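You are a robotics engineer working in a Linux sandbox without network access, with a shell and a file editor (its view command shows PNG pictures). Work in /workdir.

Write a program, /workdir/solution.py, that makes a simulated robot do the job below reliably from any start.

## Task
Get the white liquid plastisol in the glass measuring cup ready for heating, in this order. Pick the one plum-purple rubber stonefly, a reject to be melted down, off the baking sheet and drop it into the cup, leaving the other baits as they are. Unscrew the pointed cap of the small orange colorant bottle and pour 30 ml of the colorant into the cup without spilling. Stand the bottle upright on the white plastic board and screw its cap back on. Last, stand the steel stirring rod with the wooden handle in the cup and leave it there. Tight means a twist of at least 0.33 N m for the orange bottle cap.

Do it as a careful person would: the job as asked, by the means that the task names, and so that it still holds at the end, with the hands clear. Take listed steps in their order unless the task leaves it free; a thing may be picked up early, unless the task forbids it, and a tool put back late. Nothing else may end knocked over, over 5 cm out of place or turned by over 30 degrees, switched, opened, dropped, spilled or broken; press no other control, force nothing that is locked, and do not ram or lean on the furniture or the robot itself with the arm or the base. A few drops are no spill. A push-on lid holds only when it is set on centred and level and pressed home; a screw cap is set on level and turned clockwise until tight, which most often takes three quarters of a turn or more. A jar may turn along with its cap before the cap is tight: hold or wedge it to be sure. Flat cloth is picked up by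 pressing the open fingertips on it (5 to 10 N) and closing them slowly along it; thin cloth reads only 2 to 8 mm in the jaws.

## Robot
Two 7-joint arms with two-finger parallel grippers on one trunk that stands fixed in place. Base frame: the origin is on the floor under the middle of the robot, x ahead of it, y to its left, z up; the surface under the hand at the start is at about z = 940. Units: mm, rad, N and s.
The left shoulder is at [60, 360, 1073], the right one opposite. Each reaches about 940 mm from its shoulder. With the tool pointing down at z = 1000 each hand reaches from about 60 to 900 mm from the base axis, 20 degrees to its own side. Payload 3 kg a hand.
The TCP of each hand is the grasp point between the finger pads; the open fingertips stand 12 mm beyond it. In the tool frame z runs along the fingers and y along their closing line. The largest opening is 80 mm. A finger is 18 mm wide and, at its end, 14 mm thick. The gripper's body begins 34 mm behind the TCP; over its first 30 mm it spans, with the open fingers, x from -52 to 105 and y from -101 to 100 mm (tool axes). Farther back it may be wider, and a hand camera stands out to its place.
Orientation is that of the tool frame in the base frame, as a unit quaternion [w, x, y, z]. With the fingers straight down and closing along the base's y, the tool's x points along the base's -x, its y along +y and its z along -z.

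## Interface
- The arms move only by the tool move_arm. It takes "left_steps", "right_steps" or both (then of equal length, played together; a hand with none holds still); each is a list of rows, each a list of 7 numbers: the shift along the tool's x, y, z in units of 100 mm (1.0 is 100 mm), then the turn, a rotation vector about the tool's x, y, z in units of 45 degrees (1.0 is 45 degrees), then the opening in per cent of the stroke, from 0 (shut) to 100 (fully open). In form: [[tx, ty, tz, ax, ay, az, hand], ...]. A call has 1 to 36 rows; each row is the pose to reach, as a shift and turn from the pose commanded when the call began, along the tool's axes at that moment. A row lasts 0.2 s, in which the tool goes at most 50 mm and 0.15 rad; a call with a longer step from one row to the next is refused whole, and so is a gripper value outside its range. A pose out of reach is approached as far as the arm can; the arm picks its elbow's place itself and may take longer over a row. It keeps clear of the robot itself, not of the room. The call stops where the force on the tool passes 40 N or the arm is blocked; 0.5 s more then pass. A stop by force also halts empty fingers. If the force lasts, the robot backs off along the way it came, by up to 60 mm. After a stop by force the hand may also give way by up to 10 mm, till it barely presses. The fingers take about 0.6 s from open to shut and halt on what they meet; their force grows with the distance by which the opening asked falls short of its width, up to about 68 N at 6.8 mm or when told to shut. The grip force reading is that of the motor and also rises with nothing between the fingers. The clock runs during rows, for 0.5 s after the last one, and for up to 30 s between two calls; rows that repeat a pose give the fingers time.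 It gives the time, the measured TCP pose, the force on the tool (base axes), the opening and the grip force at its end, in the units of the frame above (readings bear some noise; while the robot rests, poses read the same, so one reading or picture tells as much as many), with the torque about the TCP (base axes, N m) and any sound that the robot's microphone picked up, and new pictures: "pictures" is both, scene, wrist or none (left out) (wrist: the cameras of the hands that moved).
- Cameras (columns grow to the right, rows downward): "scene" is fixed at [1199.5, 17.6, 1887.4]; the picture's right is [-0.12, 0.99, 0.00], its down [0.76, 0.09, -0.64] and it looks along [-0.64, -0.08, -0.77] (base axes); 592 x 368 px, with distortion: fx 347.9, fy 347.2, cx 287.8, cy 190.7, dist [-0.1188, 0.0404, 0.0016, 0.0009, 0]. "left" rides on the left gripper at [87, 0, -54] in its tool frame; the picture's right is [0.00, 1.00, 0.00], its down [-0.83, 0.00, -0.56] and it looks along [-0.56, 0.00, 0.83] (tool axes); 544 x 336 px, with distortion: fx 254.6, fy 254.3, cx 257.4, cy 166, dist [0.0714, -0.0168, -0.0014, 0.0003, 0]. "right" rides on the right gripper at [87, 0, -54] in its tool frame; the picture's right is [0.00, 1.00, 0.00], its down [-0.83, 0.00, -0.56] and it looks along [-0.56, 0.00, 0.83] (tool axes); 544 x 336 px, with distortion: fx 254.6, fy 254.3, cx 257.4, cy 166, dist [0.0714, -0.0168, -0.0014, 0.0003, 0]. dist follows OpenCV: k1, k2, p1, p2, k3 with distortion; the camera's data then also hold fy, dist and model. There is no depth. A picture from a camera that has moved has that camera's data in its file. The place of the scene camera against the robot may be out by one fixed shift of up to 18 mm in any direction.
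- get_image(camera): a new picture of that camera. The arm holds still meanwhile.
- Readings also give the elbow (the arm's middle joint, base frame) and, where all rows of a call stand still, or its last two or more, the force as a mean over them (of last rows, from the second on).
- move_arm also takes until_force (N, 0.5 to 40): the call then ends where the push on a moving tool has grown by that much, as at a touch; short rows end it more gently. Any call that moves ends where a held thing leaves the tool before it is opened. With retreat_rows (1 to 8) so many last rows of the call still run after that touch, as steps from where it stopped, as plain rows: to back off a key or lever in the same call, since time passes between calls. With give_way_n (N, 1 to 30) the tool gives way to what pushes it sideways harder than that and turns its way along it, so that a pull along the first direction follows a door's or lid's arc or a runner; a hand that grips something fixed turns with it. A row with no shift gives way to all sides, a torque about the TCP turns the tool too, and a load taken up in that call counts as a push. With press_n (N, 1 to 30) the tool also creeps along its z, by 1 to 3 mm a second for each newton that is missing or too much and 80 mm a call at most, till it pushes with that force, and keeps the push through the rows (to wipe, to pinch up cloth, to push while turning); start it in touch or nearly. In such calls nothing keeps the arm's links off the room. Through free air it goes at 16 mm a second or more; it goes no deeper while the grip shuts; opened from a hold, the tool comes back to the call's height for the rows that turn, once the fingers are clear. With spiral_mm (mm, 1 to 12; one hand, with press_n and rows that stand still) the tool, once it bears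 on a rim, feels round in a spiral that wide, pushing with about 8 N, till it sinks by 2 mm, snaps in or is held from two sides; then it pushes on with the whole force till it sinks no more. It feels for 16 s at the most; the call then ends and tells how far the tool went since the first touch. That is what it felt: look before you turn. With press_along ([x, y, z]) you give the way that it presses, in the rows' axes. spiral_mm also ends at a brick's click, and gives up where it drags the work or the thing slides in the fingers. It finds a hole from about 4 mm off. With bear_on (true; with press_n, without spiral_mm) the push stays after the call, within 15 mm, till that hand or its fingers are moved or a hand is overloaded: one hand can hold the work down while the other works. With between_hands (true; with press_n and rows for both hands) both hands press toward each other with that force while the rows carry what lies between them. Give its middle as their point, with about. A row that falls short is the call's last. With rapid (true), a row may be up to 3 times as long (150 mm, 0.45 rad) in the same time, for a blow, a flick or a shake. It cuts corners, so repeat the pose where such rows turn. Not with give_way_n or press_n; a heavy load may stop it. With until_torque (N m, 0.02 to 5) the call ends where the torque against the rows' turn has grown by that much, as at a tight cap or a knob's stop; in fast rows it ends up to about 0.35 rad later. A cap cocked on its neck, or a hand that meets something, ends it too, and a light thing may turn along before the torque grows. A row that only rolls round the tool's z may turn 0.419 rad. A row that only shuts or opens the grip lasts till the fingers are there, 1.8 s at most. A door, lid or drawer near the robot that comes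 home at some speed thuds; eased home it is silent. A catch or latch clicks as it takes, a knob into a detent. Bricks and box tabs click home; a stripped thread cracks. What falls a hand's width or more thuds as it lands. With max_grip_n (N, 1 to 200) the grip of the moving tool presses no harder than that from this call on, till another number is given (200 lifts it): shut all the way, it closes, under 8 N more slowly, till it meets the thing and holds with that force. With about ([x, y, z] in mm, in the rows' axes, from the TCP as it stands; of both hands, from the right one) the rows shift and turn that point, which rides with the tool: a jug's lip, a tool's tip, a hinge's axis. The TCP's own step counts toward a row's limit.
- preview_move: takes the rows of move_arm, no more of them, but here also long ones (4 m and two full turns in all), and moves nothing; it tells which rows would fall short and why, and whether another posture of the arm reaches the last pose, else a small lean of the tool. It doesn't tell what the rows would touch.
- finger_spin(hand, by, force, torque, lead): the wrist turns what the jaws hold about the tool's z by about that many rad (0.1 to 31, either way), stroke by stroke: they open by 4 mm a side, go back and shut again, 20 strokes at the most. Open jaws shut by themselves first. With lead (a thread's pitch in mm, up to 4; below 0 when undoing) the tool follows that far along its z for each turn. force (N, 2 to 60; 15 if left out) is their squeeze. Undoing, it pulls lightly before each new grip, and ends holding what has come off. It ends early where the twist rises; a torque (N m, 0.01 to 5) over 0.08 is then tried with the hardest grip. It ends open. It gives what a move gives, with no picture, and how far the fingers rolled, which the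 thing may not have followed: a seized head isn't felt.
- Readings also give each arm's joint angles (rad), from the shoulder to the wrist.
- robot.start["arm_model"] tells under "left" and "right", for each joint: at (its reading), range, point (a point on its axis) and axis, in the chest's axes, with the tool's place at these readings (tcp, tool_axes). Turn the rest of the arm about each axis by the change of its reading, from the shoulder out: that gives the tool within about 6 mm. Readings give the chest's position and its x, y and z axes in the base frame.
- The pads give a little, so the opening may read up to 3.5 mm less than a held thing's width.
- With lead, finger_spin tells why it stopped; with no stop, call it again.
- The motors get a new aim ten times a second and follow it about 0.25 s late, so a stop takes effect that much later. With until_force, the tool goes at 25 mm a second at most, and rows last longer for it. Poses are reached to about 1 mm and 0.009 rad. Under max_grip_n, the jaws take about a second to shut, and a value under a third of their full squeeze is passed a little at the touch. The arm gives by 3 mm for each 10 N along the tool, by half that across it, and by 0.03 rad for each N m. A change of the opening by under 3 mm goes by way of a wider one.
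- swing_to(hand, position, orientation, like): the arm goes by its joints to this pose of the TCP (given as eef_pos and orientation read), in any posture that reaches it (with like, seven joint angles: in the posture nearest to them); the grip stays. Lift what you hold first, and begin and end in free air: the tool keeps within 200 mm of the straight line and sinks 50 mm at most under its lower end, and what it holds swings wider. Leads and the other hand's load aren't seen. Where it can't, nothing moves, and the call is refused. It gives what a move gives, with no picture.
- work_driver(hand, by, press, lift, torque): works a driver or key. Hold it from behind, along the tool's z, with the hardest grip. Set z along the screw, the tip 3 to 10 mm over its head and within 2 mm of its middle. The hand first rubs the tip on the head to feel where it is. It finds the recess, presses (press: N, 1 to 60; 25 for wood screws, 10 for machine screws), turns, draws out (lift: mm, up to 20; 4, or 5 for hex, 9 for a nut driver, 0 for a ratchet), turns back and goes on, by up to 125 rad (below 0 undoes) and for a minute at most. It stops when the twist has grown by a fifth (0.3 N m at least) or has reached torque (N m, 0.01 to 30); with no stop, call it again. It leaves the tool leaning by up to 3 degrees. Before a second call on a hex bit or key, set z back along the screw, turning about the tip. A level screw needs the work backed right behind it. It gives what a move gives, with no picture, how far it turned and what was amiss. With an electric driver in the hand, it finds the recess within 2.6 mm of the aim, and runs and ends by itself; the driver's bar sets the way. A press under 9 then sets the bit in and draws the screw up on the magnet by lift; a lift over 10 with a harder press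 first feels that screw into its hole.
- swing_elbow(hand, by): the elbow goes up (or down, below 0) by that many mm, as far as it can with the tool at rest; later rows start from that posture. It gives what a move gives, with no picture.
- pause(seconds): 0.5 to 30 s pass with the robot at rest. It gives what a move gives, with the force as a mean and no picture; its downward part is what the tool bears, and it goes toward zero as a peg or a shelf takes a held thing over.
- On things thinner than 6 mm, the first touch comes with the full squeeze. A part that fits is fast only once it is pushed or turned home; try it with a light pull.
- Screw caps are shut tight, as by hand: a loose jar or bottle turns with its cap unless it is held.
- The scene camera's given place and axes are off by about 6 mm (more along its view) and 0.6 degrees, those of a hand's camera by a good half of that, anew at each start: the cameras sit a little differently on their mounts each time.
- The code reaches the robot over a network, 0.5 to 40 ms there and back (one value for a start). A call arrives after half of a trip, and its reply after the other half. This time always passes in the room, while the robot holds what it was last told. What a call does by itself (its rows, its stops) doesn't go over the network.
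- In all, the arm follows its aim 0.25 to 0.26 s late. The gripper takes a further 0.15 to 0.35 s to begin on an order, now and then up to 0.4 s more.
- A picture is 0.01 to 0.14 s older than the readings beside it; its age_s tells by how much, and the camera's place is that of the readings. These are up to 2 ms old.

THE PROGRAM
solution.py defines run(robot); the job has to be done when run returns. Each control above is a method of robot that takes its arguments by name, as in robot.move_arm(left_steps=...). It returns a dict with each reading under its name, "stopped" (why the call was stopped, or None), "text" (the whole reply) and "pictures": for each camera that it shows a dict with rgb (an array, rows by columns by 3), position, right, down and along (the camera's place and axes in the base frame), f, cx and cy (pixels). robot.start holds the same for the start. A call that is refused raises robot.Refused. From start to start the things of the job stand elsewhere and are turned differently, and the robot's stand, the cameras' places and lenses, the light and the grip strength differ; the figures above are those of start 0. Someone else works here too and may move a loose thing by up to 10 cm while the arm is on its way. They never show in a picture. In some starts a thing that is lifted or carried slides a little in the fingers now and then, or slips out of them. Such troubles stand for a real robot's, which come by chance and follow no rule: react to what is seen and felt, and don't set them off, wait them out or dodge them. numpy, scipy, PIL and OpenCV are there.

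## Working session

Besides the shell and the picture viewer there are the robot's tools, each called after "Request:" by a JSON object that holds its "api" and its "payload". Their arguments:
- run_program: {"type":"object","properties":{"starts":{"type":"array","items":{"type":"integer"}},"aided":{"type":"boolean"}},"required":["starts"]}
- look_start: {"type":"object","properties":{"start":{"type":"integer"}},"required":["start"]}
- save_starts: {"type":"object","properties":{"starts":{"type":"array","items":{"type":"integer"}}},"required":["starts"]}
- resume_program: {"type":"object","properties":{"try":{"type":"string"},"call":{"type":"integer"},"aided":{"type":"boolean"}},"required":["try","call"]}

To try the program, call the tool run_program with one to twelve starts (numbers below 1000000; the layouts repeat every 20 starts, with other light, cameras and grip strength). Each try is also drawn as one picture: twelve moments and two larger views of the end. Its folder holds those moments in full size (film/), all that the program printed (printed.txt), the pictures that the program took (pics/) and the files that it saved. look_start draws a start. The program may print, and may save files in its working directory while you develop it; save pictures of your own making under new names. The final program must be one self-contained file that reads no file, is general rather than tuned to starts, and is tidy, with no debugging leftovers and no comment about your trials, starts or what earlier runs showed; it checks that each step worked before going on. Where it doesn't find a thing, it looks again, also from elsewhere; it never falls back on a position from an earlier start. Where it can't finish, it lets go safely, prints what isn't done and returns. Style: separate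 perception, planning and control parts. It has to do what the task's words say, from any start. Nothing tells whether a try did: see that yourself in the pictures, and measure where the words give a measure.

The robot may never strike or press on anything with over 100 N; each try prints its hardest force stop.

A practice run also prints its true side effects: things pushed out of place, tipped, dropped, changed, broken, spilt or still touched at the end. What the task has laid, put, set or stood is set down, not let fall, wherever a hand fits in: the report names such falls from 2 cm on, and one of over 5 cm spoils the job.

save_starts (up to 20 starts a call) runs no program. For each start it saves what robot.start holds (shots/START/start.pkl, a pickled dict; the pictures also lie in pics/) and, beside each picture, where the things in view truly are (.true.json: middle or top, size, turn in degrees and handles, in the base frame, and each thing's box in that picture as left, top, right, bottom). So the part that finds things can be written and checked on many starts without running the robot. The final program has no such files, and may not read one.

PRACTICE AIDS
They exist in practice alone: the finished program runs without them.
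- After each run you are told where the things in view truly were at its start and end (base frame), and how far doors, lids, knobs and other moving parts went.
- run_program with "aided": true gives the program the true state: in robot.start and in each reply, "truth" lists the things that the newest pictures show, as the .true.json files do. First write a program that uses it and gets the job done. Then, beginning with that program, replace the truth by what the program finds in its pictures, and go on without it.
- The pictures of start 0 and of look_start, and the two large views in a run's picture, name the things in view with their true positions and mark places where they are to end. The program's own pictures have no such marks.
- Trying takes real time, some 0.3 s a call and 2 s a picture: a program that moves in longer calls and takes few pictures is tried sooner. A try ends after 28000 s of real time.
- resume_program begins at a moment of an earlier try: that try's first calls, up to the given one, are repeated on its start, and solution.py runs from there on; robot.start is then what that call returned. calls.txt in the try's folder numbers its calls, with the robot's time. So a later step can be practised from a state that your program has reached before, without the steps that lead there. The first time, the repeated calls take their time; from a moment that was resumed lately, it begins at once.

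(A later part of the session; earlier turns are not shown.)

```bash
cd /workdir; cat runs/037_start219/log.txt | cut -c1-260
```

```text
[169 0s 4] === step stand_rod
[171 483s 10]   pic left gap 80.0 cup [418   5 998] y82 t0 | bottle [ 677 -241 1014] y-74 t0 | board [ 742 -262  950] y-45 t0 | rod [468 -37 948] y70 t0 | cap [ 694 -279  959] y53 t108
[171 483s 10]   find_cup [array([420.07,  26.68, 940.  ]), 1.7]
[171 483s 10]   find_cup_handle 4.57
[173 485s 14]   pic left gap 80.0 cup [418   5 998] y82 t0 | bottle [ 677 -241 1014] y-74 t0 | board [ 742 -262  950] y-45 t0 | rod [468 -37 948] y70 t0 | cap [ 694 -279  959] y53 t108
[173 485s 17]   find_rod Lying(point=array([453.54, -70.33, 948.  ]), yaw=1.213003830136059)
[173 485s 18]   clearest_rod_grip None
[175 490s 25]   pic left gap 80.0 cup [418   5 998] y82 t0 | bottle [ 677 -241 1014] y-74 t0 | board [ 742 -262  950] y-45 t0 | rod [468 -37 948] y70 t0 | cap [ 694 -279  959] y53 t108
[177 492s 29]   pic left gap 80.0 cup [418   5 998] y82 t0 | bottle [ 677 -241 1014] y-74 t0 | board [ 742 -262  950] y-45 t0 | rod [468 -37 948] y70 t0 | cap [ 694 -279  959] y53 t108
[177 492s 32]   find_rod Lying(point=array([453.92, -71.58, 948.  ]), yaw=1.2217304763960306)
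[177 492s 32]   clearest_rod_grip [-45, 3.14, 0.38]
[177 492s 33]   plan_rod_place Lying(point=array([ 533.92, -111.58,  948.  ]), yaw=np.float64(1.0471975511965976))
[183 508s 67]   feel left False [ 438.3 -113.8  955.2] to end [-0.23  0.06  0.2 ] F [ 0.1 -0.3  0.4]
[184 510s 71]   grip left (0.0, 8.0) 17.4
[185 511s 73]   grip left (0.0,) 17.1
[189 521s 96]   ! move_arm ["stopped in row 20 (left hand): the force on the tool changed by as much as was asked; the commanded pose now lies on the row's line, as far along as t"]
[189 521s 96]   feel left True [ 511.  -150.3  955.2] to end [-0.42  0.25  6.  ] F [ 0.5 -0.7 -0.2]
[191 523s 100]   grip left (0.0, 4.0) 17.6
[192 524s 103]   grip left (23.6,) 23.7
[193 525s 105]   grip left (37.1,) 36.9
[196 529s 112]   pic left gap 36.9 cup [418   5 998] y82 t0 | bottle [ 677 -241 1014] y-74 t0 | board [ 742 -262  950] y-45 t0 | rod [552 -79 948] y60 t0 | cap [ 694 -279  959] y53 t108
[196 529s 115]   find_rod Lying(point=array([ 530.79, -110.19,  948.  ]), yaw=1.0297442586766543)
[196 529s 115]   clearest_rod_grip [-42, 0.0, -0.14]
[203 548s 142]   feel left False [ 508.9 -145.2  954.9] to end [-0.26  0.99 -0.1 ] F [ 0.2 -0.7  0.2]
[204 550s 146]   grip left (0.0, 8.0) 17.6
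[205 551s 149]   grip left (0.0,) 17.1
[208 556s 159]   pic left gap 16.9 cup [418   5 998] y82 t0 | bottle [ 677 -241 1014] y-74 t0 | board [ 742 -262  950] y-45 t0 | rod [ 498  112 1202] y47 t35 l[-76.3  -0.1  21.2]
[208 556s 159]   find_cup [array([420.07,  26.18, 940.  ]), 1.8]
[208 556s 159]   find_cup_handle 4.57
[213 562s 173]   pic left gap 16.9 cup [418   5 998] y82 t0 | bottle [ 677 -241 1014] y-74 t0 | board [ 742 -262  950] y-45 t0 | rod [ 388  -12 1200] y53 t67 l[-77.9  -0.1  22.9]
[213 562s 174]   find_cup [array([322.07, -90.82, 940.  ]), 0.63]
[215 564s 179]   pic left gap 16.9 cup [418   5 998] y82 t0 | bottle [ 677 -241 1014] y-74 t0 | board [ 742 -262  950] y-45 t0 | rod [ 442  -55 1271] y52 t67 l[-76.6  -0.1  23.2]
[215 564s 179]   find_cup [array([ 300.57, -108.32,  940.  ]), 0.32]
[217 566s 186]   pic left gap 16.9 cup [418   5 998] y82 t0 | bottle [ 677 -241 1014] y-74 t0 | board [ 742 -262  950] y-45 t0 | rod [ 334   29 1270] y52 t68 l[-77.3  -0.1  25.2]
[217 566s 186]   find_cup [array([275.07, -65.32, 940.  ]), 0.54]
[220 570s 195]   pic left gap 16.9 cup [418   5 998] y82 t0 | bottle [ 677 -241 1014] y-74 t0 | board [ 742 -262  950] y-45 t0 | rod [ 231  -91 1199] y32 t68 l[-78.    0.3  25.6]
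[220 570s 195]   find_cup [array([ 150.07, -142.82,  940.  ]), 0.58]
[222 572s 200]   pic left gap 16.9 cup [418   5 998] y82 t0 | bottle [ 677 -241 1014] y-74 t0 | board [ 742 -262  950] y-45 t0 | rod [ 266 -149 1269] y32 t68 l[-78.1   0.1  25.3]
[222 572s 200]   find_cup [array([ 164.07, -203.82,  940.  ]), 0.53]
[224 574s 206]   pic left gap 16.9 cup [418   5 998] y82 t0 | bottle [ 677 -241 1014] y-74 t0 | board [ 742 -262  950] y-45 t0 | rod [ 195  -33 1267] y31 t68 l[-78.    0.1  24.8]
[224 574s 207]   find_cup [array([ 204.07, -203.32,  940.  ]), 0.29]
[228 579s 219]   pic left gap 16.9 cup [418   5 998] y82 t0 | bottle [ 677 -241 1014] y-74 t0 | board [ 742 -262  950] y-45 t0 | rod [ 114 -216 1199] y15 t68 l[-77.9   0.5  25.5]
[228 579s 220]   find_cup [array([  47.07, -324.82,  940.  ]), 0.15]
[230 581s 224]   pic left gap 16.9 cup [418   5 998] y82 t0 | bottle [ 677 -241 1014] y-74 t0 | board [ 742 -262  950] y-45 t0 | rod [ 131 -283 1268] y16 t68 l[-78.8   0.4  25.1]
[230 581s 225]   find_cup [array([  26.57, -291.82,  940.  ]), 0.19]
[232 583s 230]   pic left gap 16.9 cup [418   5 998] y82 t0 | bottle [ 677 -241 1014] y-74 t0 | board [ 742 -262  950] y-45 t0 | rod [  98 -150 1269] y15 t68 l[-77.7  -0.3  24.7]
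[232 583s 231]   find_cup [array([ 130.57, -348.82,  940.  ]), 0.27]
[232 583s 231] PRINT Trying again: the arm cannot bring the rod into the cup.
[235 593s 251]   ! move_arm ["stopped in row 16 (left hand): the force on the tool changed by as much as was asked; the commanded pose now lies on the row's line, as far along as t"]
[235 593s 251]   feel left True [ 509.1 -145.1  972.9] to end [ 0.2  0.1 24. ] F [-0.5 -1.1 -0.6]
[237 596s 256]   grip left (0.0, 4.0) 17.8
[238 597s 258]   grip left (23.8,) 23.5
[239 598s 260]   grip left (36.9,) 36.8
[244 610s 277]   pic left gap 36.8 cup [418   5 998] y82 t0 | bottle [ 677 -241 1014] y-74 t0 | board [ 742 -262  950] y-45 t0 | rod [551 -77 948] y59 t0
[244 610s 278]   find_cup [array([ 122.07, -236.82,  940.  ]), 0.39]
[246 614s 284]   pic left gap 36.8 cup [418   5 998] y82 t0 | bottle [ 677 -241 1014] y-74 t0 | board [ 742 -262  950] y-45 t0 | rod [551 -77 948] y59 t0
[246 614s 285]   find_cup [array([420.19,  25.05, 940.  ]), 1.24]
[248 616s 289]   pic left gap 36.8 cup [418   5 998] y82 t0 | bottle [ 677 -241 1014] y-74 t0 | board [ 742 -262  950] y-45 t0 | rod [551 -77 948] y59 t0 | cap [ 694 -279  959] y53 t108
[248 616s 289]   find_cup [array([420.19,  26.55, 940.  ]), 1.68]
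[248 616s 289]   find_cup_handle 4.57
[250 619s 294]   pic left gap 36.8 cup [418   5 998] y82 t0 | bottle [ 677 -241 1014] y-74 t0 | board [ 742 -262  950] y-45 t0 | rod [551 -77 948] y59 t0 | cap [ 694 -279  959] y53 t108
[250 619s 297]   find_rod Lying(point=array([ 529.21, -107.08,  948.  ]), yaw=0.9861110273767961)
[250 619s 297]   clearest_rod_grip [-42, 0.0, -0.14]
[255 632s 315]   feel left False [ 506.3 -142.2  956.3] to end [ 0.27 -0.09  1.3 ] F [ 0.5  0.5 -0.4]
[256 636s 321]   grip left (0.0, 8.0) 17.9
[257 637s 323]   grip left (0.0,) 17.2
[260 641s 332]   pic left gap 17.2 cup [418   5 998] y82 t0 | bottle [ 677 -241 1014] y-74 t0 | board [ 742 -262  950] y-45 t0 | rod [ 497  114 1206] y47 t34 l[-77.2   0.   19.9]
[260 641s 332]   find_cup [array([420.19,  26.55, 940.  ]), 1.79]
[260 641s 332]   find_cup_handle 4.57
[266 648s 343]   pic left gap 17.2 cup [418   5 998] y82 t0 | bottle [ 677 -241 1014] y-74 t0 | board [ 742 -262  950] y-45 t0 | rod [ 392   -9 1204] y52 t64 l[-76.4   0.2  19.7]
[266 648s 343]   find_cup [array([321.69, -96.95, 940.  ]), 0.72]
[268 650s 347]   pic left gap 17.2 cup [418   5 998] y82 t0 | bottle [ 677 -241 1014] y-74 t0 | board [ 742 -262  950] y-45 t0 | rod [ 445  -52 1275] y52 t64 l[-76.9  -0.3  19.2]
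[268 650s 347]   find_cup [array([ 300.69, -107.95,  940.  ]), 0.33]
[270 653s 352]   pic left gap 17.2 cup [418   5 998] y82 t0 | bottle [ 677 -241 1014] y-74 t0 | board [ 742 -262  950] y-45 t0 | rod [ 338   34 1271] y52 t65 l[-77.9  -0.1  21.1]
[270 653s 352]   find_cup [array([285.69, -76.45, 940.  ]), 0.38]
[274 657s 359]   pic left gap 17.2 cup [418   5 998] y82 t0 | bottle [ 677 -241 1014] y-74 t0 | board [ 742 -262  950] y-45 t0 | rod [ 246 -101 1203] y32 t65 l[-78.   -0.1  20.8]
[274 657s 359]   find_cup [array([ 155.19, -158.95,  940.  ]), 0.64]
[276 659s 363]   pic left gap 17.2 cup [418   5 998] y82 t0 | bottle [ 677 -241 1014] y-74 t0 | board [ 742 -262  950] y-45 t0 | rod [ 283 -160 1273] y33 t65 l[-78.4  -0.3  21.2]
[276 659s 363]   find_cup [array([ 170.19, -219.95,  940.  ]), 0.53]
[278 661s 368]   pic left gap 17.2 cup [418   5 998] y82 t0 | bottle [ 677 -241 1014] y-74 t0 | board [ 742 -262  950] y-45 t0 | rod [ 209  -42 1270] y32 t65 l[-77.7  -0.2  21.5]
[278 661s 368]   find_cup [array([ 208.19, -208.95,  940.  ]), 0.26]
[283 667s 378]   pic left gap 16.9 cup [418   5 998] y82 t0 | bottle [ 677 -241 1014] y-74 t0 | board [ 742 -262  950] y-45 t0 | rod [ 123 -232 1199] y17 t66 l[-79.4   0.1  24.1]
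[283 667s 378]   find_cup [array([  35.19, -336.95,  940.  ]), 0.19]
[285 669s 382]   pic left gap 16.9 cup [418   5 998] y82 t0 | bottle [ 677 -241 1014] y-74 t0 | board [ 742 -262  950] y-45 t0 | rod [ 142 -299 1271] y16 t66 l[-79.5   0.6  24. ]
[285 669s 382]   find_cup [array([  25.19, -285.45,  940.  ]), 0.18]
[287 672s 387]   pic left gap 16.9 cup [418   5 998] y82 t0 | bottle [ 677 -241 1014] y-74 t0 | board [ 742 -262  950] y-45 t0 | rod [ 105 -164 1269] y15 t66 l[-79.4  -0.4  24.4]
[287 672s 388]   find_cup [array([ 125.19, -354.45,  940.  ]), 0.27]
[287 672s 388] PRINT Trying again: the arm cannot bring the rod into the cup.
[290 682s 406]   ! move_arm ["stopped in row 19 (left hand): the force on the tool changed by as much as was asked; the commanded pose now lies on the row's line, as far along as t"]
[290 682s 406]   feel left True [ 506.8 -141.2  959.1] to end [0.5 1.  8.8] F [-0.1  0.1  0.8]
[292 684s 410]   grip left (0.0, 4.0) 17.7
[293 686s 413]   grip left (23.7,) 23.5
[294 686s 414]   grip left (36.9,) 36.8
[299 698s 429]   pic left gap 36.8 cup [418   5 998] y82 t0 | bottle [ 677 -241 1014] y-74 t0 | board [ 742 -262  950] y-45 t0 | rod [552 -73 948] y56 t0
[299 698s 429]   find_cup [array([ 128.19, -239.95,  940.  ]), 0.4]
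[301 702s 434]   pic left gap 36.8 cup [418   5 998] y82 t0 | bottle [ 677 -241 1014] y-74 t0 | board [ 742 -262  950] y-45 t0 | rod [552 -73 948] y56 t0
[301 702s 435]   find_cup [array([419.99,  24.73, 940.  ]), 1.26]
[303 704s 438]   pic left gap 36.8 cup [418   5 998] y82 t0 | bottle [ 677 -241 1014] y-74 t0 | board [ 742 -262  950] y-45 t0 | rod [552 -73 948] y56 t0 | cap [ 694 -279  959] y53 t108
[303 704s 438]   find_cup [array([419.99,  26.73, 940.  ]), 1.68]
[303 704s 438]   find_cup_handle 4.57
[305 708s 443]   pic left gap 36.8 cup [418   5 998] y82 t0 | bottle [ 677 -241 1014] y-74 t0 | board [ 742 -262  950] y-45 t0 | rod [552 -73 948] y56 t0 | cap [ 694 -279  959] y53 t108
[305 708s 445]   find_rod Lying(point=array([ 529.13, -102.36,  948.  ]), yaw=0.9512044423369096)
[305 708s 445]   clearest_rod_grip [-60, 0.0, -0.14]
[309 719s 457]   feel left False [ 493.9 -150.8  954.4] to end [-0.39  0.41 -0.6 ] F [-0.2 -0.9 -0.4]
[310 722s 463]   grip left (0.0, 8.0) 17.8
[311 723s 465]   grip left (0.0,) 17.2
[314 728s 474]   pic left gap 17.1 cup [418   5 998] y82 t0 | bottle [ 677 -241 1014] y-74 t0 | board [ 742 -262  950] y-45 t0 | rod [ 508  118 1188] y47 t38 l[-92.4  -0.4  30. ]
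[314 728s 474]   find_cup [array([419.99,  26.23, 940.  ]), 1.8]
[314 728s 475]   find_cup_handle 4.57
[317 732s 482]   pic left gap 17.1 cup [418   5 998] y82 t0 | bottle [ 677 -241 1014] y-74 t0 | board [ 742 -262  950] y-45 t0 | rod [ 385  -18 1200] y51 t70 l[-92.7  -0.   30.2]
[317 732s 482]   find_cup [array([360.49, -87.77, 940.  ]), 0.22]
[319 734s 486]   pic left gap 17.1 cup [418   5 998] y82 t0 | bottle [ 677 -241 1014] y-74 t0 | board [ 742 -262  950] y-45 t0 | rod [ 442  -59 1270] y53 t70 l[-93.    0.2  29.9]
[319 734s 486]   find_cup [array([ 400.99, -114.27,  940.  ]), 0.29]
[321 736s 490]   pic left gap 17.1 cup [418   5 998] y82 t0 | bottle [ 677 -241 1014] y-74 t0 | board [ 742 -262  950] y-45 t0 | rod [ 330   25 1271] y52 t69 l[-93.   -0.4  30.1]
[321 736s 490]   find_cup [array([281.99, -25.27, 940.  ]), 0.34]
[325 741s 499]   pic left gap 17.1 cup [418   5 998] y82 t0 | bottle [ 677 -241 1014] y-74 t0 | board [ 742 -262  950] y-45 t0 | rod [ 237  -56 1200] y36 t70 l[-93.6  -0.7  30. ]
[325 741s 499]   find_cup [array([192.99, -96.27, 940.  ]), 0.18]
[327 742s 503]   pic left gap 17.1 cup [418   5 998] y82 t0 | bottle [ 677 -241 1014] y-74 t0 | board [ 742 -262  950] y-45 t0 | rod [ 278 -113 1271] y34 t70 l[-93.4  -0.2  29.6]
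[327 742s 503]   find_cup [array([ 217.99, -148.77,  940.  ]), 0.26]
[329 745s 507]   pic left gap 17.1 cup [418   5 998] y82 t0 | bottle [ 677 -241 1014] y-74 t0 | board [ 742 -262  950] y-45 t0 | rod [ 195    1 1270] y35 t70 l[-92.8   0.   30. ]
[329 745s 507]   find_cup [array([139.49, -46.27, 940.  ]), 0.26]
[334 750s 516]   pic left gap 17.1 cup [418   5 998] y82 t0 | bottle [ 677 -241 1014] y-74 t0 | board [ 742 -262  950] y-45 t0 | rod [ 167 -169 1200] y23 t70 l[-93.6  -0.3  29.7]
[334 750s 516]   find_cup [array([  84.99, -272.77,  940.  ]), 0.21]
[336 752s 520]   pic left gap 17.1 cup [418   5 998] y82 t0 | bottle [ 677 -241 1014] y-74 t0 | board [ 742 -262  950] y-45 t0 | rod [ 193 -234 1272] y22 t69 l[-92.8  -0.3  29.5]
[336 752s 520]   find_cup [array([  72.99, -276.77,  940.  ]), 0.24]
[338 755s 525]   pic left gap 17.1 cup [418   5 998] y82 t0 | bottle [ 677 -241 1014] y-74 t0 | board [ 742 -262  950] y-45 t0 | rod [ 139 -103 1270] y22 t70 l[-92.6   0.5  30. ]
[338 755s 525]   find_cup [array([  80.49, -143.77,  940.  ]), 0.2]
[339 757s 528]   ! move_arm ['left hand out of reach, approached as far as the arm can: row 7 (row 7: the arm would meet the other arm; short by 22.0 mm and 0.035 rad)']
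[339 757s 528] PRINT Trying again: the left hand ended 104 mm short (out of reach).
[342 766s 543]   ! move_arm ["stopped in row 15 (left hand): the force on the tool changed by as much as was asked; the commanded pose now lies on the row's line, as far along as t"]
[342 766s 543]   feel left True [ 494.5 -150.5  974.6] to end [ 0.6  0.3 26.2] F [1.2 0.5 0.4]
[344 768s 547]   grip left (0.0, 4.0) 17.7
[345 770s 548]   grip left (23.7,) 23.7
[346 770s 549]   grip left (37.1,) 37.0
[351 782s 564]   pic left gap 37.0 cup [418   5 998] y82 t0 | bottle [ 677 -241 1014] y-74 t0 | board [ 742 -262  950] y-45 t0 | rod [551 -70 948] y55 t0
[351 782s 564]   find_cup [array([ 158.49, -284.77,  940.  ]), 0.39]
[353 786s 570]   pic left gap 37.0 cup [418   5 998] y82 t0 | bottle [ 677 -241 1014] y-74 t0 | board [ 742 -262  950] y-45 t0 | rod [551 -70 948] y55 t0
[353 786s 570]   find_cup [array([419.76,  25.51, 940.  ]), 1.29]
[355 788s 574]   pic left gap 37.0 cup [418   5 998] y82 t0 | bottle [ 677 -241 1014] y-74 t0 | board [ 742 -262  950] y-45 t0 | rod [551 -70 948] y55 t0 | cap [ 694 -279  959] y53 t108
[355 788s 574]   find_cup [array([419.76,  26.51, 940.  ]), 1.69]
[355 788s 574]   find_cup_handle 4.57
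[357 791s 579]   pic left gap 37.0 cup [418   5 998] y82 t0 | bottle [ 677 -241 1014] y-74 t0 | board [ 742 -262  950] y-45 t0 | rod [551 -70 948] y55 t0 | cap [ 694 -279  959] y53 t108
[357 791s 581]   find_rod Lying(point=array([528.45, -98.9 , 948.  ]), yaw=0.9250245035569946)
[357 791s 581]   clearest_rod_grip [-42, 0.0, -0.0]
[362 803s 596]   feel left False [ 502.3 -133.3  954.2] to end [-0.88 -0.86 -0.8 ] F [0.5 0.3 0.2]
[363 806s 604]   grip left (0.0, 8.0) 18.0
[364 807s 606]   grip left (0.0,) 17.1
[367 812s 620]   pic left gap 17.1 cup [418   5 998] y82 t0 | bottle [ 677 -241 1014] y-74 t0 | board [ 742 -262  950] y-45 t0 | rod [ 504  118 1213] y47 t25 l[-78.8  -0.2   6.8]
[367 812s 620]   find_cup [array([420.26,  26.01, 940.  ]), 1.8]
[367 812s 620]   find_cup_handle 4.57
[370 816s 635]   pic left gap 17.1 cup [418   5 998] y82 t0 | bottle [ 677 -241 1014] y-74 t0 | board [ 742 -262  950] y-45 t0 | rod [ 392  -11 1205] y52 t64 l[-79.3  -0.5   6.4]
[370 816s 635]   find_cup [array([ 292.26, -108.99,  940.  ]), 0.2]
[372 818s 642]   pic left gap 17.1 cup [418   5 998] y82 t0 | bottle [ 677 -241 1014] y-74 t0 | board [ 742 -262  950] y-45 t0 | rod [ 448  -54 1276] y51 t64 l[-79.3  -0.6   6.3]
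[372 818s 642]   find_cup [array([283.26,  72.51, 940.  ]), 0.24]
[374 821s 650]   pic left gap 17.1 cup [418   5 998] y82 t0 | bottle [ 677 -241 1014] y-74 t0 | board [ 742 -262  950] y-45 t0 | rod [ 336   31 1274] y52 t64 l[-79.8  -0.5   6.9]
[374 821s 651]   find_cup [array([ 462.76, -108.99,  940.  ]), 0.18]
[376 823s 658]   pic left gap 17.1 cup [418   5 998] y82 t0 | bottle [ 677 -241 1014] y-74 t0 | board [ 742 -262  950] y-45 t0 | rod [ 250   41 1205] y43 t64 l[-79.5  -0.3   6.2]
[376 823s 658]   find_cup [array([148.26, -60.49, 940.  ]), 0.24]
[378 825s 665]   pic left gap 17.1 cup [418   5 998] y82 t0 | bottle [ 677 -241 1014] y-74 t0 | board [ 742 -262  950] y-45 t0 | rod [ 298  -10 1275] y43 t64 l[-79.8   0.5   6.6]
[378 825s 665]   find_cup [array([138.26, 211.51, 940.  ]), 0.16]
[380 827s 673]   pic left gap 17.1 cup [418   5 998] y82 t0 | bottle [ 677 -241 1014] y-74 t0 | board [ 742 -262  950] y-45 t0 | rod [ 202   92 1274] y43 t64 l[-79.4  -0.3   6.9]
[380 827s 673]   find_cup [array([287.76, -62.49, 940.  ]), 0.15]
[385 834s 695]   pic left gap 17.1 cup [418   5 998] y82 t0 | bottle [ 677 -241 1014] y-74 t0 | board [ 742 -262  950] y-45 t0 | rod [  92  214 1205] y-3 t64 l[-79.8   0.3   6.2]
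[385 834s 695]   find_cup [array([129.76, 200.51, 940.  ]), 0.07]
[387 836s 701]   pic left gap 17.1 cup [418   5 998] y82 t0 | bottle [ 677 -241 1014] y-74 t0 | board [ 742 -262  950] y-45 t0 | rod [  88  143 1274] y-2 t64 l[-79.5   0.    6.6]
[387 836s 701]   find_cup [array([128.76, 152.51, 940.  ]), 0.07]
[388 838s 709]   elbow move_arm [-100.4, 480.9, 1330.7]
[389 838s 710]   pic left gap 17.1 cup [418   5 998] y82 t0 | bottle [ 677 -241 1014] y-74 t0 | board [ 742 -262  950] y-45 t0 | rod [  97  283 1275] y-2 t64 l[-79.3  -0.4   5.9]
[389 838s 711]   find_cup [array([ -4.24,  92.51, 940.  ]), 0.06]
[392 842s 723]   pic left gap 17.1 cup [418   5 998] y82 t0 | bottle [ 677 -241 1014] y-74 t0 | board [ 742 -262  950] y-45 t0 | rod [  83  145 1205] y8 t64 l[-79.4   0.    6. ]
[392 842s 723]   find_cup [array([  0.26, 285.51, 940.  ]), 0.16]
[394 844s 732]   pic left gap 17.1 cup [418   5 998] y82 t0 | bottle [ 677 -241 1014] y-74 t0 | board [ 742 -262  950] y-45 t0 | rod [  94   76 1275] y8 t64 l[-79.5   0.3   6. ]
[394 844s 732]   find_cup [array([ -2.24, 263.51, 940.  ]), 0.33]
[396 846s 742]   pic left gap 17.1 cup [418   5 998] y82 t0 | bottle [ 677 -241 1014] y-74 t0 | board [ 742 -262  950] y-45 t0 | rod [  73  214 1274] y9 t64 l[-79.5  -0.7   6. ]
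[396 846s 743]   find_cup [array([114.26, 229.51, 940.  ]), 0.08]
[396 846s 743] PRINT Trying again: the cup is not under the hand.
[399 857s 789]   ! move_arm ["stopped in row 19 (left hand): the force on the tool changed by as much as was asked; the commanded pose now lies on the row's line, as far along as t"]
[399 857s 789]   feel left True [ 500.8 -132.3  954.5] to end [-1.5  1.   6.3] F [-0.4  0.9  0.2]
[401 859s 801]   grip left (0.0, 4.0) 17.7
[402 860s 806]   grip left (23.7,) 24.0
[403 862s 810]   grip left (37.1,) 36.7
[408 872s 841]   pic left gap 36.7 cup [418   5 998] y82 t0 | bottle [ 677 -241 1014] y-74 t0 | board [ 742 -262  950] y-45 t0 | rod [549 -69 948] y53 t0
[408 872s 841]   find_cup [array([ 30.76, 264.01, 940.  ]), 0.39]
[410 875s 852]   pic left gap 36.7 cup [418   5 998] y82 t0 | bottle [ 677 -241 1014] y-74 t0 | board [ 742 -262  950] y-45 t0 | rod [549 -69 948] y53 t0
[410 875s 852]   find_cup [array([419.9 ,  24.38, 940.  ]), 1.25]
[412 877s 860]   pic left gap 36.7 cup [418   5 998] y82 t0 | bottle [ 677 -241 1014] y-74 t0 | board [ 742 -262  950] y-45 t0 | rod [549 -69 948] y53 t0 | cap [ 694 -279  959] y53 t108
[412 877s 860]   find_cup [array([419.9 ,  26.38, 940.  ]), 1.74]
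[412 877s 860]   find_cup_handle 4.57
[414 880s 871]   pic left gap 36.7 cup [418   5 998] y82 t0 | bottle [ 677 -241 1014] y-74 t0 | board [ 742 -262  950] y-45 t0 | rod [549 -69 948] y53 t0 | cap [ 694 -279  959] y53 t108
[414 880s 874]   find_rod Lying(point=array([525.48, -98.02, 948.  ]), yaw=0.8988445647770797)
[414 880s 874]   clearest_rod_grip [-42, 0.0, -0.0]
[417 890s 910]   feel left False [ 498.9 -130.2  956.6] to end [-0.43  0.69  1.6 ] F [0.6 1.6 0.1]
[418 893s 924]   grip left (0.0, 8.0) 17.6
[419 894s 931]   grip left (0.0,) 17.1
[420 896s 940]   ! move_arm ['stopped in row 7 (left hand): the held thing left the tool; the commanded pose is now the measured one']
[420 896s 940] PRINT Trying again: the left hand ended 71 mm short (stopped in row 7 (left hand): the held thing left the tool; the commanded pose is now the measured one).
[425 904s 973]   pic left gap 0.0 cup [418   5 998] y82 t0 | bottle [ 677 -241 1014] y-74 t0 | board [ 742 -262  950] y-45 t0 | rod [562 -92 948] y38 t0 | cap [ 694 -279  959] y53 t108
[425 904s 973]   find_cup [array([419.9 ,  26.38, 940.  ]), 1.74]
[425 904s 973]   find_cup_handle 4.57
[427 907s 985]   pic left gap 0.0 cup [418   5 998] y82 t0 | bottle [ 677 -241 1014] y-74 t0 | board [ 742 -262  950] y-45 t0 | rod [562 -92 948] y38 t0 | cap [ 694 -279  959] y53 t108
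[427 907s 987]   find_rod Lying(point=array([ 531.21, -113.51,  948.  ]), yaw=0.6544984694978736)
[427 907s 987]   clearest_rod_grip [-22, 0.0, -0.0]
[433 920s 1026]   feel left False [ 513.3 -126.1  955.4] to end [-0.46  0.81  0.4 ] F [ 0.1 -0.3  0.4]
[434 922s 1036]   grip left (0.0, 8.0) 18.2
[435 924s 1043]   grip left (0.0,) 17.3
[438 928s 1061]   pic left gap 16.9 cup [418   5 998] y82 t0 | bottle [ 677 -241 1014] y-74 t0 | board [ 742 -262  950] y-45 t0 | rod [ 490  106 1220] y47 t28 l[-60.5   0.4  11.7]
[438 928s 1061]   find_cup [array([419.9 ,  25.88, 940.  ]), 1.42]
[438 928s 1061]   find_cup_handle 4.61
[442 934s 1083]   pic left gap 16.9 cup [418   5 998] y82 t0 | bottle [ 677 -241 1014] y-74 t0 | board [ 742 -262  950] y-45 t0 | rod [ 389  -12 1201] y52 t66 l[-60.5   0.3  11.6]
[442 934s 1084]   find_cup [array([297.4 , -89.12, 940.  ]), 0.19]
[444 936s 1092]   pic left gap 16.9 cup [418   5 998] y82 t0 | bottle [ 677 -241 1014] y-74 t0 | board [ 742 -262  950] y-45 t0 | rod [ 445  -56 1271] y53 t66 l[-60.1   0.3  11.6]
[444 936s 1092]   find_cup [array([283.9 ,  72.88, 940.  ]), 0.25]
[446 938s 1102]   pic left gap 16.9 cup [418   5 998] y82 t0 | bottle [ 677 -241 1014] y-74 t0 | board [ 742 -262  950] y-45 t0 | rod [ 334   31 1273] y52 t66 l[-60.4   0.2  11.2]
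[446 938s 1102]   find_cup [array([ 461.9 , -107.12,  940.  ]), 0.2]
[451 943s 1119]   pic left gap 16.9 cup [418   5 998] y82 t0 | bottle [ 677 -241 1014] y-74 t0 | board [ 742 -262  950] y-45 t0 | rod [ 247   40 1201] y43 t66 l[-60.9   0.5  11.7]
[451 943s 1120]   find_cup [array([148.9 , -57.12, 940.  ]), 0.2]
[453 945s 1128]   pic left gap 16.9 cup [418   5 998] y82 t0 | bottle [ 677 -241 1014] y-74 t0 | board [ 742 -262  950] y-45 t0 | rod [ 297  -11 1270] y43 t66 l[-60.4   0.3  11.2]
[453 945s 1128]   find_cup [array([138.9 , 211.88, 940.  ]), 0.2]
[455 947s 1137]   pic left gap 16.9 cup [418   5 998] y82 t0 | bottle [ 677 -241 1014] y-74 t0 | board [ 742 -262  950] y-45 t0 | rod [ 198   92 1271] y44 t66 l[-60.7  -0.   11.6]
[455 947s 1137]   find_cup [array([297.9 , -59.62, 940.  ]), 0.15]
[456 951s 1152]   elbow move_arm [-83.1, 491.8, 1331.2]
[457 952s 1155]   elbow move_arm [-85.0, 492.7, 1330.2]
[458 953s 1158]   elbow move_arm [-81.6, 494.1, 1331.7]
[459 954s 1161]   elbow move_arm [-87.5, 492.6, 1337.0]
[460 954s 1162]   pic left gap 16.9 cup [418   5 998] y82 t0 | bottle [ 677 -241 1014] y-74 t0 | board [ 742 -262  950] y-45 t0 | rod [  90  215 1202] y-2 t66 l[-60.4   0.3  12. ]
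[460 954s 1163]   find_cup [array([  3.9 , 300.38, 940.  ]), 0.07]
[462 956s 1170]   pic left gap 16.9 cup [418   5 998] y82 t0 | bottle [ 677 -241 1014] y-74 t0 | board [ 742 -262  950] y-45 t0 | rod [  88  144 1272] y-2 t66 l[-60.2  -0.1  11.2]
[462 956s 1171]   find_cup [array([ 31.9 , 356.88, 940.  ]), 0.08]
[463 958s 1178]   elbow move_arm [-87.1, 508.3, 1322.2]
[464 958s 1180]   pic left gap 16.9 cup [418   5 998] y82 t0 | bottle [ 677 -241 1014] y-74 t0 | board [ 742 -262  950] y-45 t0 | rod [  93  286 1271] y-2 t66 l[-60.7  -0.1  11.8]
[464 958s 1180]   find_cup [array([ 95.4 , 339.38, 940.  ]), 0.09]
[464 958s 1180] PRINT Trying again: the arm cannot bring the rod into the cup.
[467 970s 1213]   ! move_arm ["stopped in row 18 (left hand): the force on the tool changed by as much as was asked; the commanded pose now lies on the row's line, as far along as t"]
[467 970s 1213]   feel left True [ 513.2 -125.5  964.2] to end [-0.1  0.6 14.8] F [-0.5 -0.5 -0.2]
[469 972s 1222]   grip left (0.0, 4.0) 17.8
[470 973s 1224]   grip left (23.8,) 23.3
[471 974s 1226]   grip left (36.9,) 36.7
[476 983s 1240]   pic left gap 36.7 cup [418   5 998] y82 t0 | bottle [ 677 -241 1014] y-74 t0 | board [ 742 -262  950] y-45 t0 | rod [561 -90 948] y36 t0
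[476 983s 1240]   find_cup [array([ 88.4 , 332.88, 940.  ]), 0.37]
[478 986s 1244]   pic left gap 36.7 cup [418   5 998] y82 t0 | bottle [ 677 -241 1014] y-74 t0 | board [ 742 -262  950] y-45 t0 | rod [561 -90 948] y36 t0
[478 986s 1245]   find_cup [array([419.82,  25.07, 940.  ]), 1.33]
[480 988s 1249]   pic left gap 36.7 cup [418   5 998] y82 t0 | bottle [ 677 -241 1014] y-74 t0 | board [ 742 -262  950] y-45 t0 | rod [561 -90 948] y36 t0 | cap [ 694 -279  959] y53 t108
[480 988s 1249]   find_cup [array([419.82,  26.57, 940.  ]), 1.73]
[480 988s 1249]   find_cup_handle 4.57
[482 991s 1255]   pic left gap 36.7 cup [418   5 998] y82 t0 | bottle [ 677 -241 1014] y-74 t0 | board [ 742 -262  950] y-45 t0 | rod [561 -90 948] y36 t0 | cap [ 694 -279  959] y53 t108
[482 991s 1258]   find_rod Lying(point=array([ 528.58, -108.52,  948.  ]), yaw=0.593411945678072)
[482 991s 1259]   clearest_rod_grip [-22, 0.0, -0.0]
[487 1004s 1294]   feel left False [ 509.5 -120.6  955.6] to end [-0.84  0.22  0.6 ] F [ 0.5 -0.1  0. ]
[488 1007s 1303]   grip left (0.0, 8.0) 17.9
[489 1008s 1307]   grip left (0.0,) 17.3
[492 1012s 1323]   pic left gap 17.3 cup [418   5 998] y82 t0 | bottle [ 677 -241 1014] y-74 t0 | board [ 742 -262  950] y-45 t0 | rod [ 496  105 1224] y47 t25 l[-60.4  -0.6   8. ]
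[492 1012s 1323]   find_cup [array([420.32,  26.57, 940.  ]), 1.42]
[492 1012s 1323]   find_cup_handle 4.61
[495 1017s 1337]   pic left gap 17.3 cup [418   5 998] y82 t0 | bottle [ 677 -241 1014] y-74 t0 | board [ 742 -262  950] y-45 t0 | rod [ 390   -8 1204] y53 t64 l[-60.4   0.4   7.4]
[495 1017s 1338]   find_cup [array([296.82, -88.93, 940.  ]), 0.19]
[497 1019s 1343]   pic left gap 17.3 cup [418   5 998] y82 t0 | bottle [ 677 -241 1014] y-74 t0 | board [ 742 -262  950] y-45 t0 | rod [ 447  -50 1274] y52 t64 l[-60.4  -0.    6.9]
[497 1019s 1344]   find_cup [array([283.82,  73.07, 940.  ]), 0.25]
[499 1021s 1351]   pic left gap 16.9 cup [418   5 998] y82 t0 | bottle [ 677 -241 1014] y-74 t0 | board [ 742 -262  950] y-45 t0 | rod [ 335   33 1272] y52 t64 l[-61.2   0.6   7.8]
[499 1021s 1351]   find_cup [array([ 461.82, -106.43,  940.  ]), 0.2]
[502 1024s 1360]   pic left gap 16.9 cup [418   5 998] y82 t0 | bottle [ 677 -241 1014] y-74 t0 | board [ 742 -262  950] y-45 t0 | rod [ 249   43 1201] y43 t65 l[-62.2  -0.6   9.1]
[502 1024s 1360]   find_cup [array([148.82, -55.43, 940.  ]), 0.2]
[504 1026s 1366]   pic left gap 16.9 cup [418   5 998] y82 t0 | bottle [ 677 -241 1014] y-74 t0 | board [ 742 -262  950] y-45 t0 | rod [ 297  -10 1271] y43 t65 l[-63.    0.4   9.6]
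[504 1026s 1366]   find_cup [array([138.82, 212.57, 940.  ]), 0.19]
[506 1028s 1373]   pic left gap 16.9 cup [418   5 998] y82 t0 | bottle [ 677 -241 1014] y-74 t0 | board [ 742 -262  950] y-45 t0 | rod [ 198   96 1271] y43 t65 l[-62.2   0.3   8.9]
[506 1028s 1374]   find_cup [array([296.82, -57.93, 940.  ]), 0.17]
[509 1034s 1386]   elbow move_arm [-90.7, 480.9, 1337.4]
[510 1035s 1388]   elbow move_arm [-96.8, 480.5, 1334.1]
[511 1035s 1390]   pic left gap 16.9 cup [418   5 998] y82 t0 | bottle [ 677 -241 1014] y-74 t0 | board [ 742 -262  950] y-45 t0 | rod [  91  216 1197] y-2 t65 l[-65.1   0.   10.7]
[511 1035s 1390]   find_cup [array([  3.82, 299.57, 940.  ]), 0.06]
[513 1037s 1395]   pic left gap 16.9 cup [418   5 998] y82 t0 | bottle [ 677 -241 1014] y-74 t0 | board [ 742 -262  950] y-45 t0 | rod [  91  148 1269] y-2 t65 l[-64.7   0.8  11.3]
[513 1037s 1395]   find_cup [array([ 46.82, 346.57, 940.  ]), 0.09]
[514 1039s 1400]   elbow move_arm [-98.1, 492.7, 1322.1]
[515 1039s 1401]   pic left gap 16.9 cup [418   5 998] y82 t0 | bottle [ 677 -241 1014] y-74 t0 | board [ 742 -262  950] y-45 t0 | rod [  93  287 1268] y-2 t65 l[-64.4   0.4  10.9]
[515 1039s 1402]   find_cup [array([ 92.82, 339.07, 940.  ]), 0.1]
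[516 1046s 1413]   elbow move_arm [-95.6, 491.6, 1322.0]
[516 1046s 1413]   grip right (0.0, 4.0) 0.0
[517 1047s 1415]   elbow move_arm [-95.6, 491.6, 1322.0]
[517 1047s 1415]   grip right (6.0,) 6.0
[518 1048s 1418]   elbow move_arm [-95.6, 491.6, 1322.0]
[518 1048s 1418]   grip right (48.0,) 48.1
[521 1059s 1450]   ! move_arm ["stopped in row 19 (left hand): the force on the tool changed by as much as was asked; the commanded pose now lies on the row's line, as far along as t"]
[521 1059s 1450]   feel left True [ 511.1 -120.9  958.2] to end [ 1.6 -0.3  8.6] F [0.  0.3 0.8]
[523 1062s 1457]   grip left (0.0, 4.0) 17.5
[524 1063s 1461]   grip left (23.5,) 23.4
[525 1064s 1464]   grip left (36.9,) 36.6
[528 1070s 1476] PRINT Not done: standing the rod in the cup. Reason: the arm cannot bring the rod into the cup.
```

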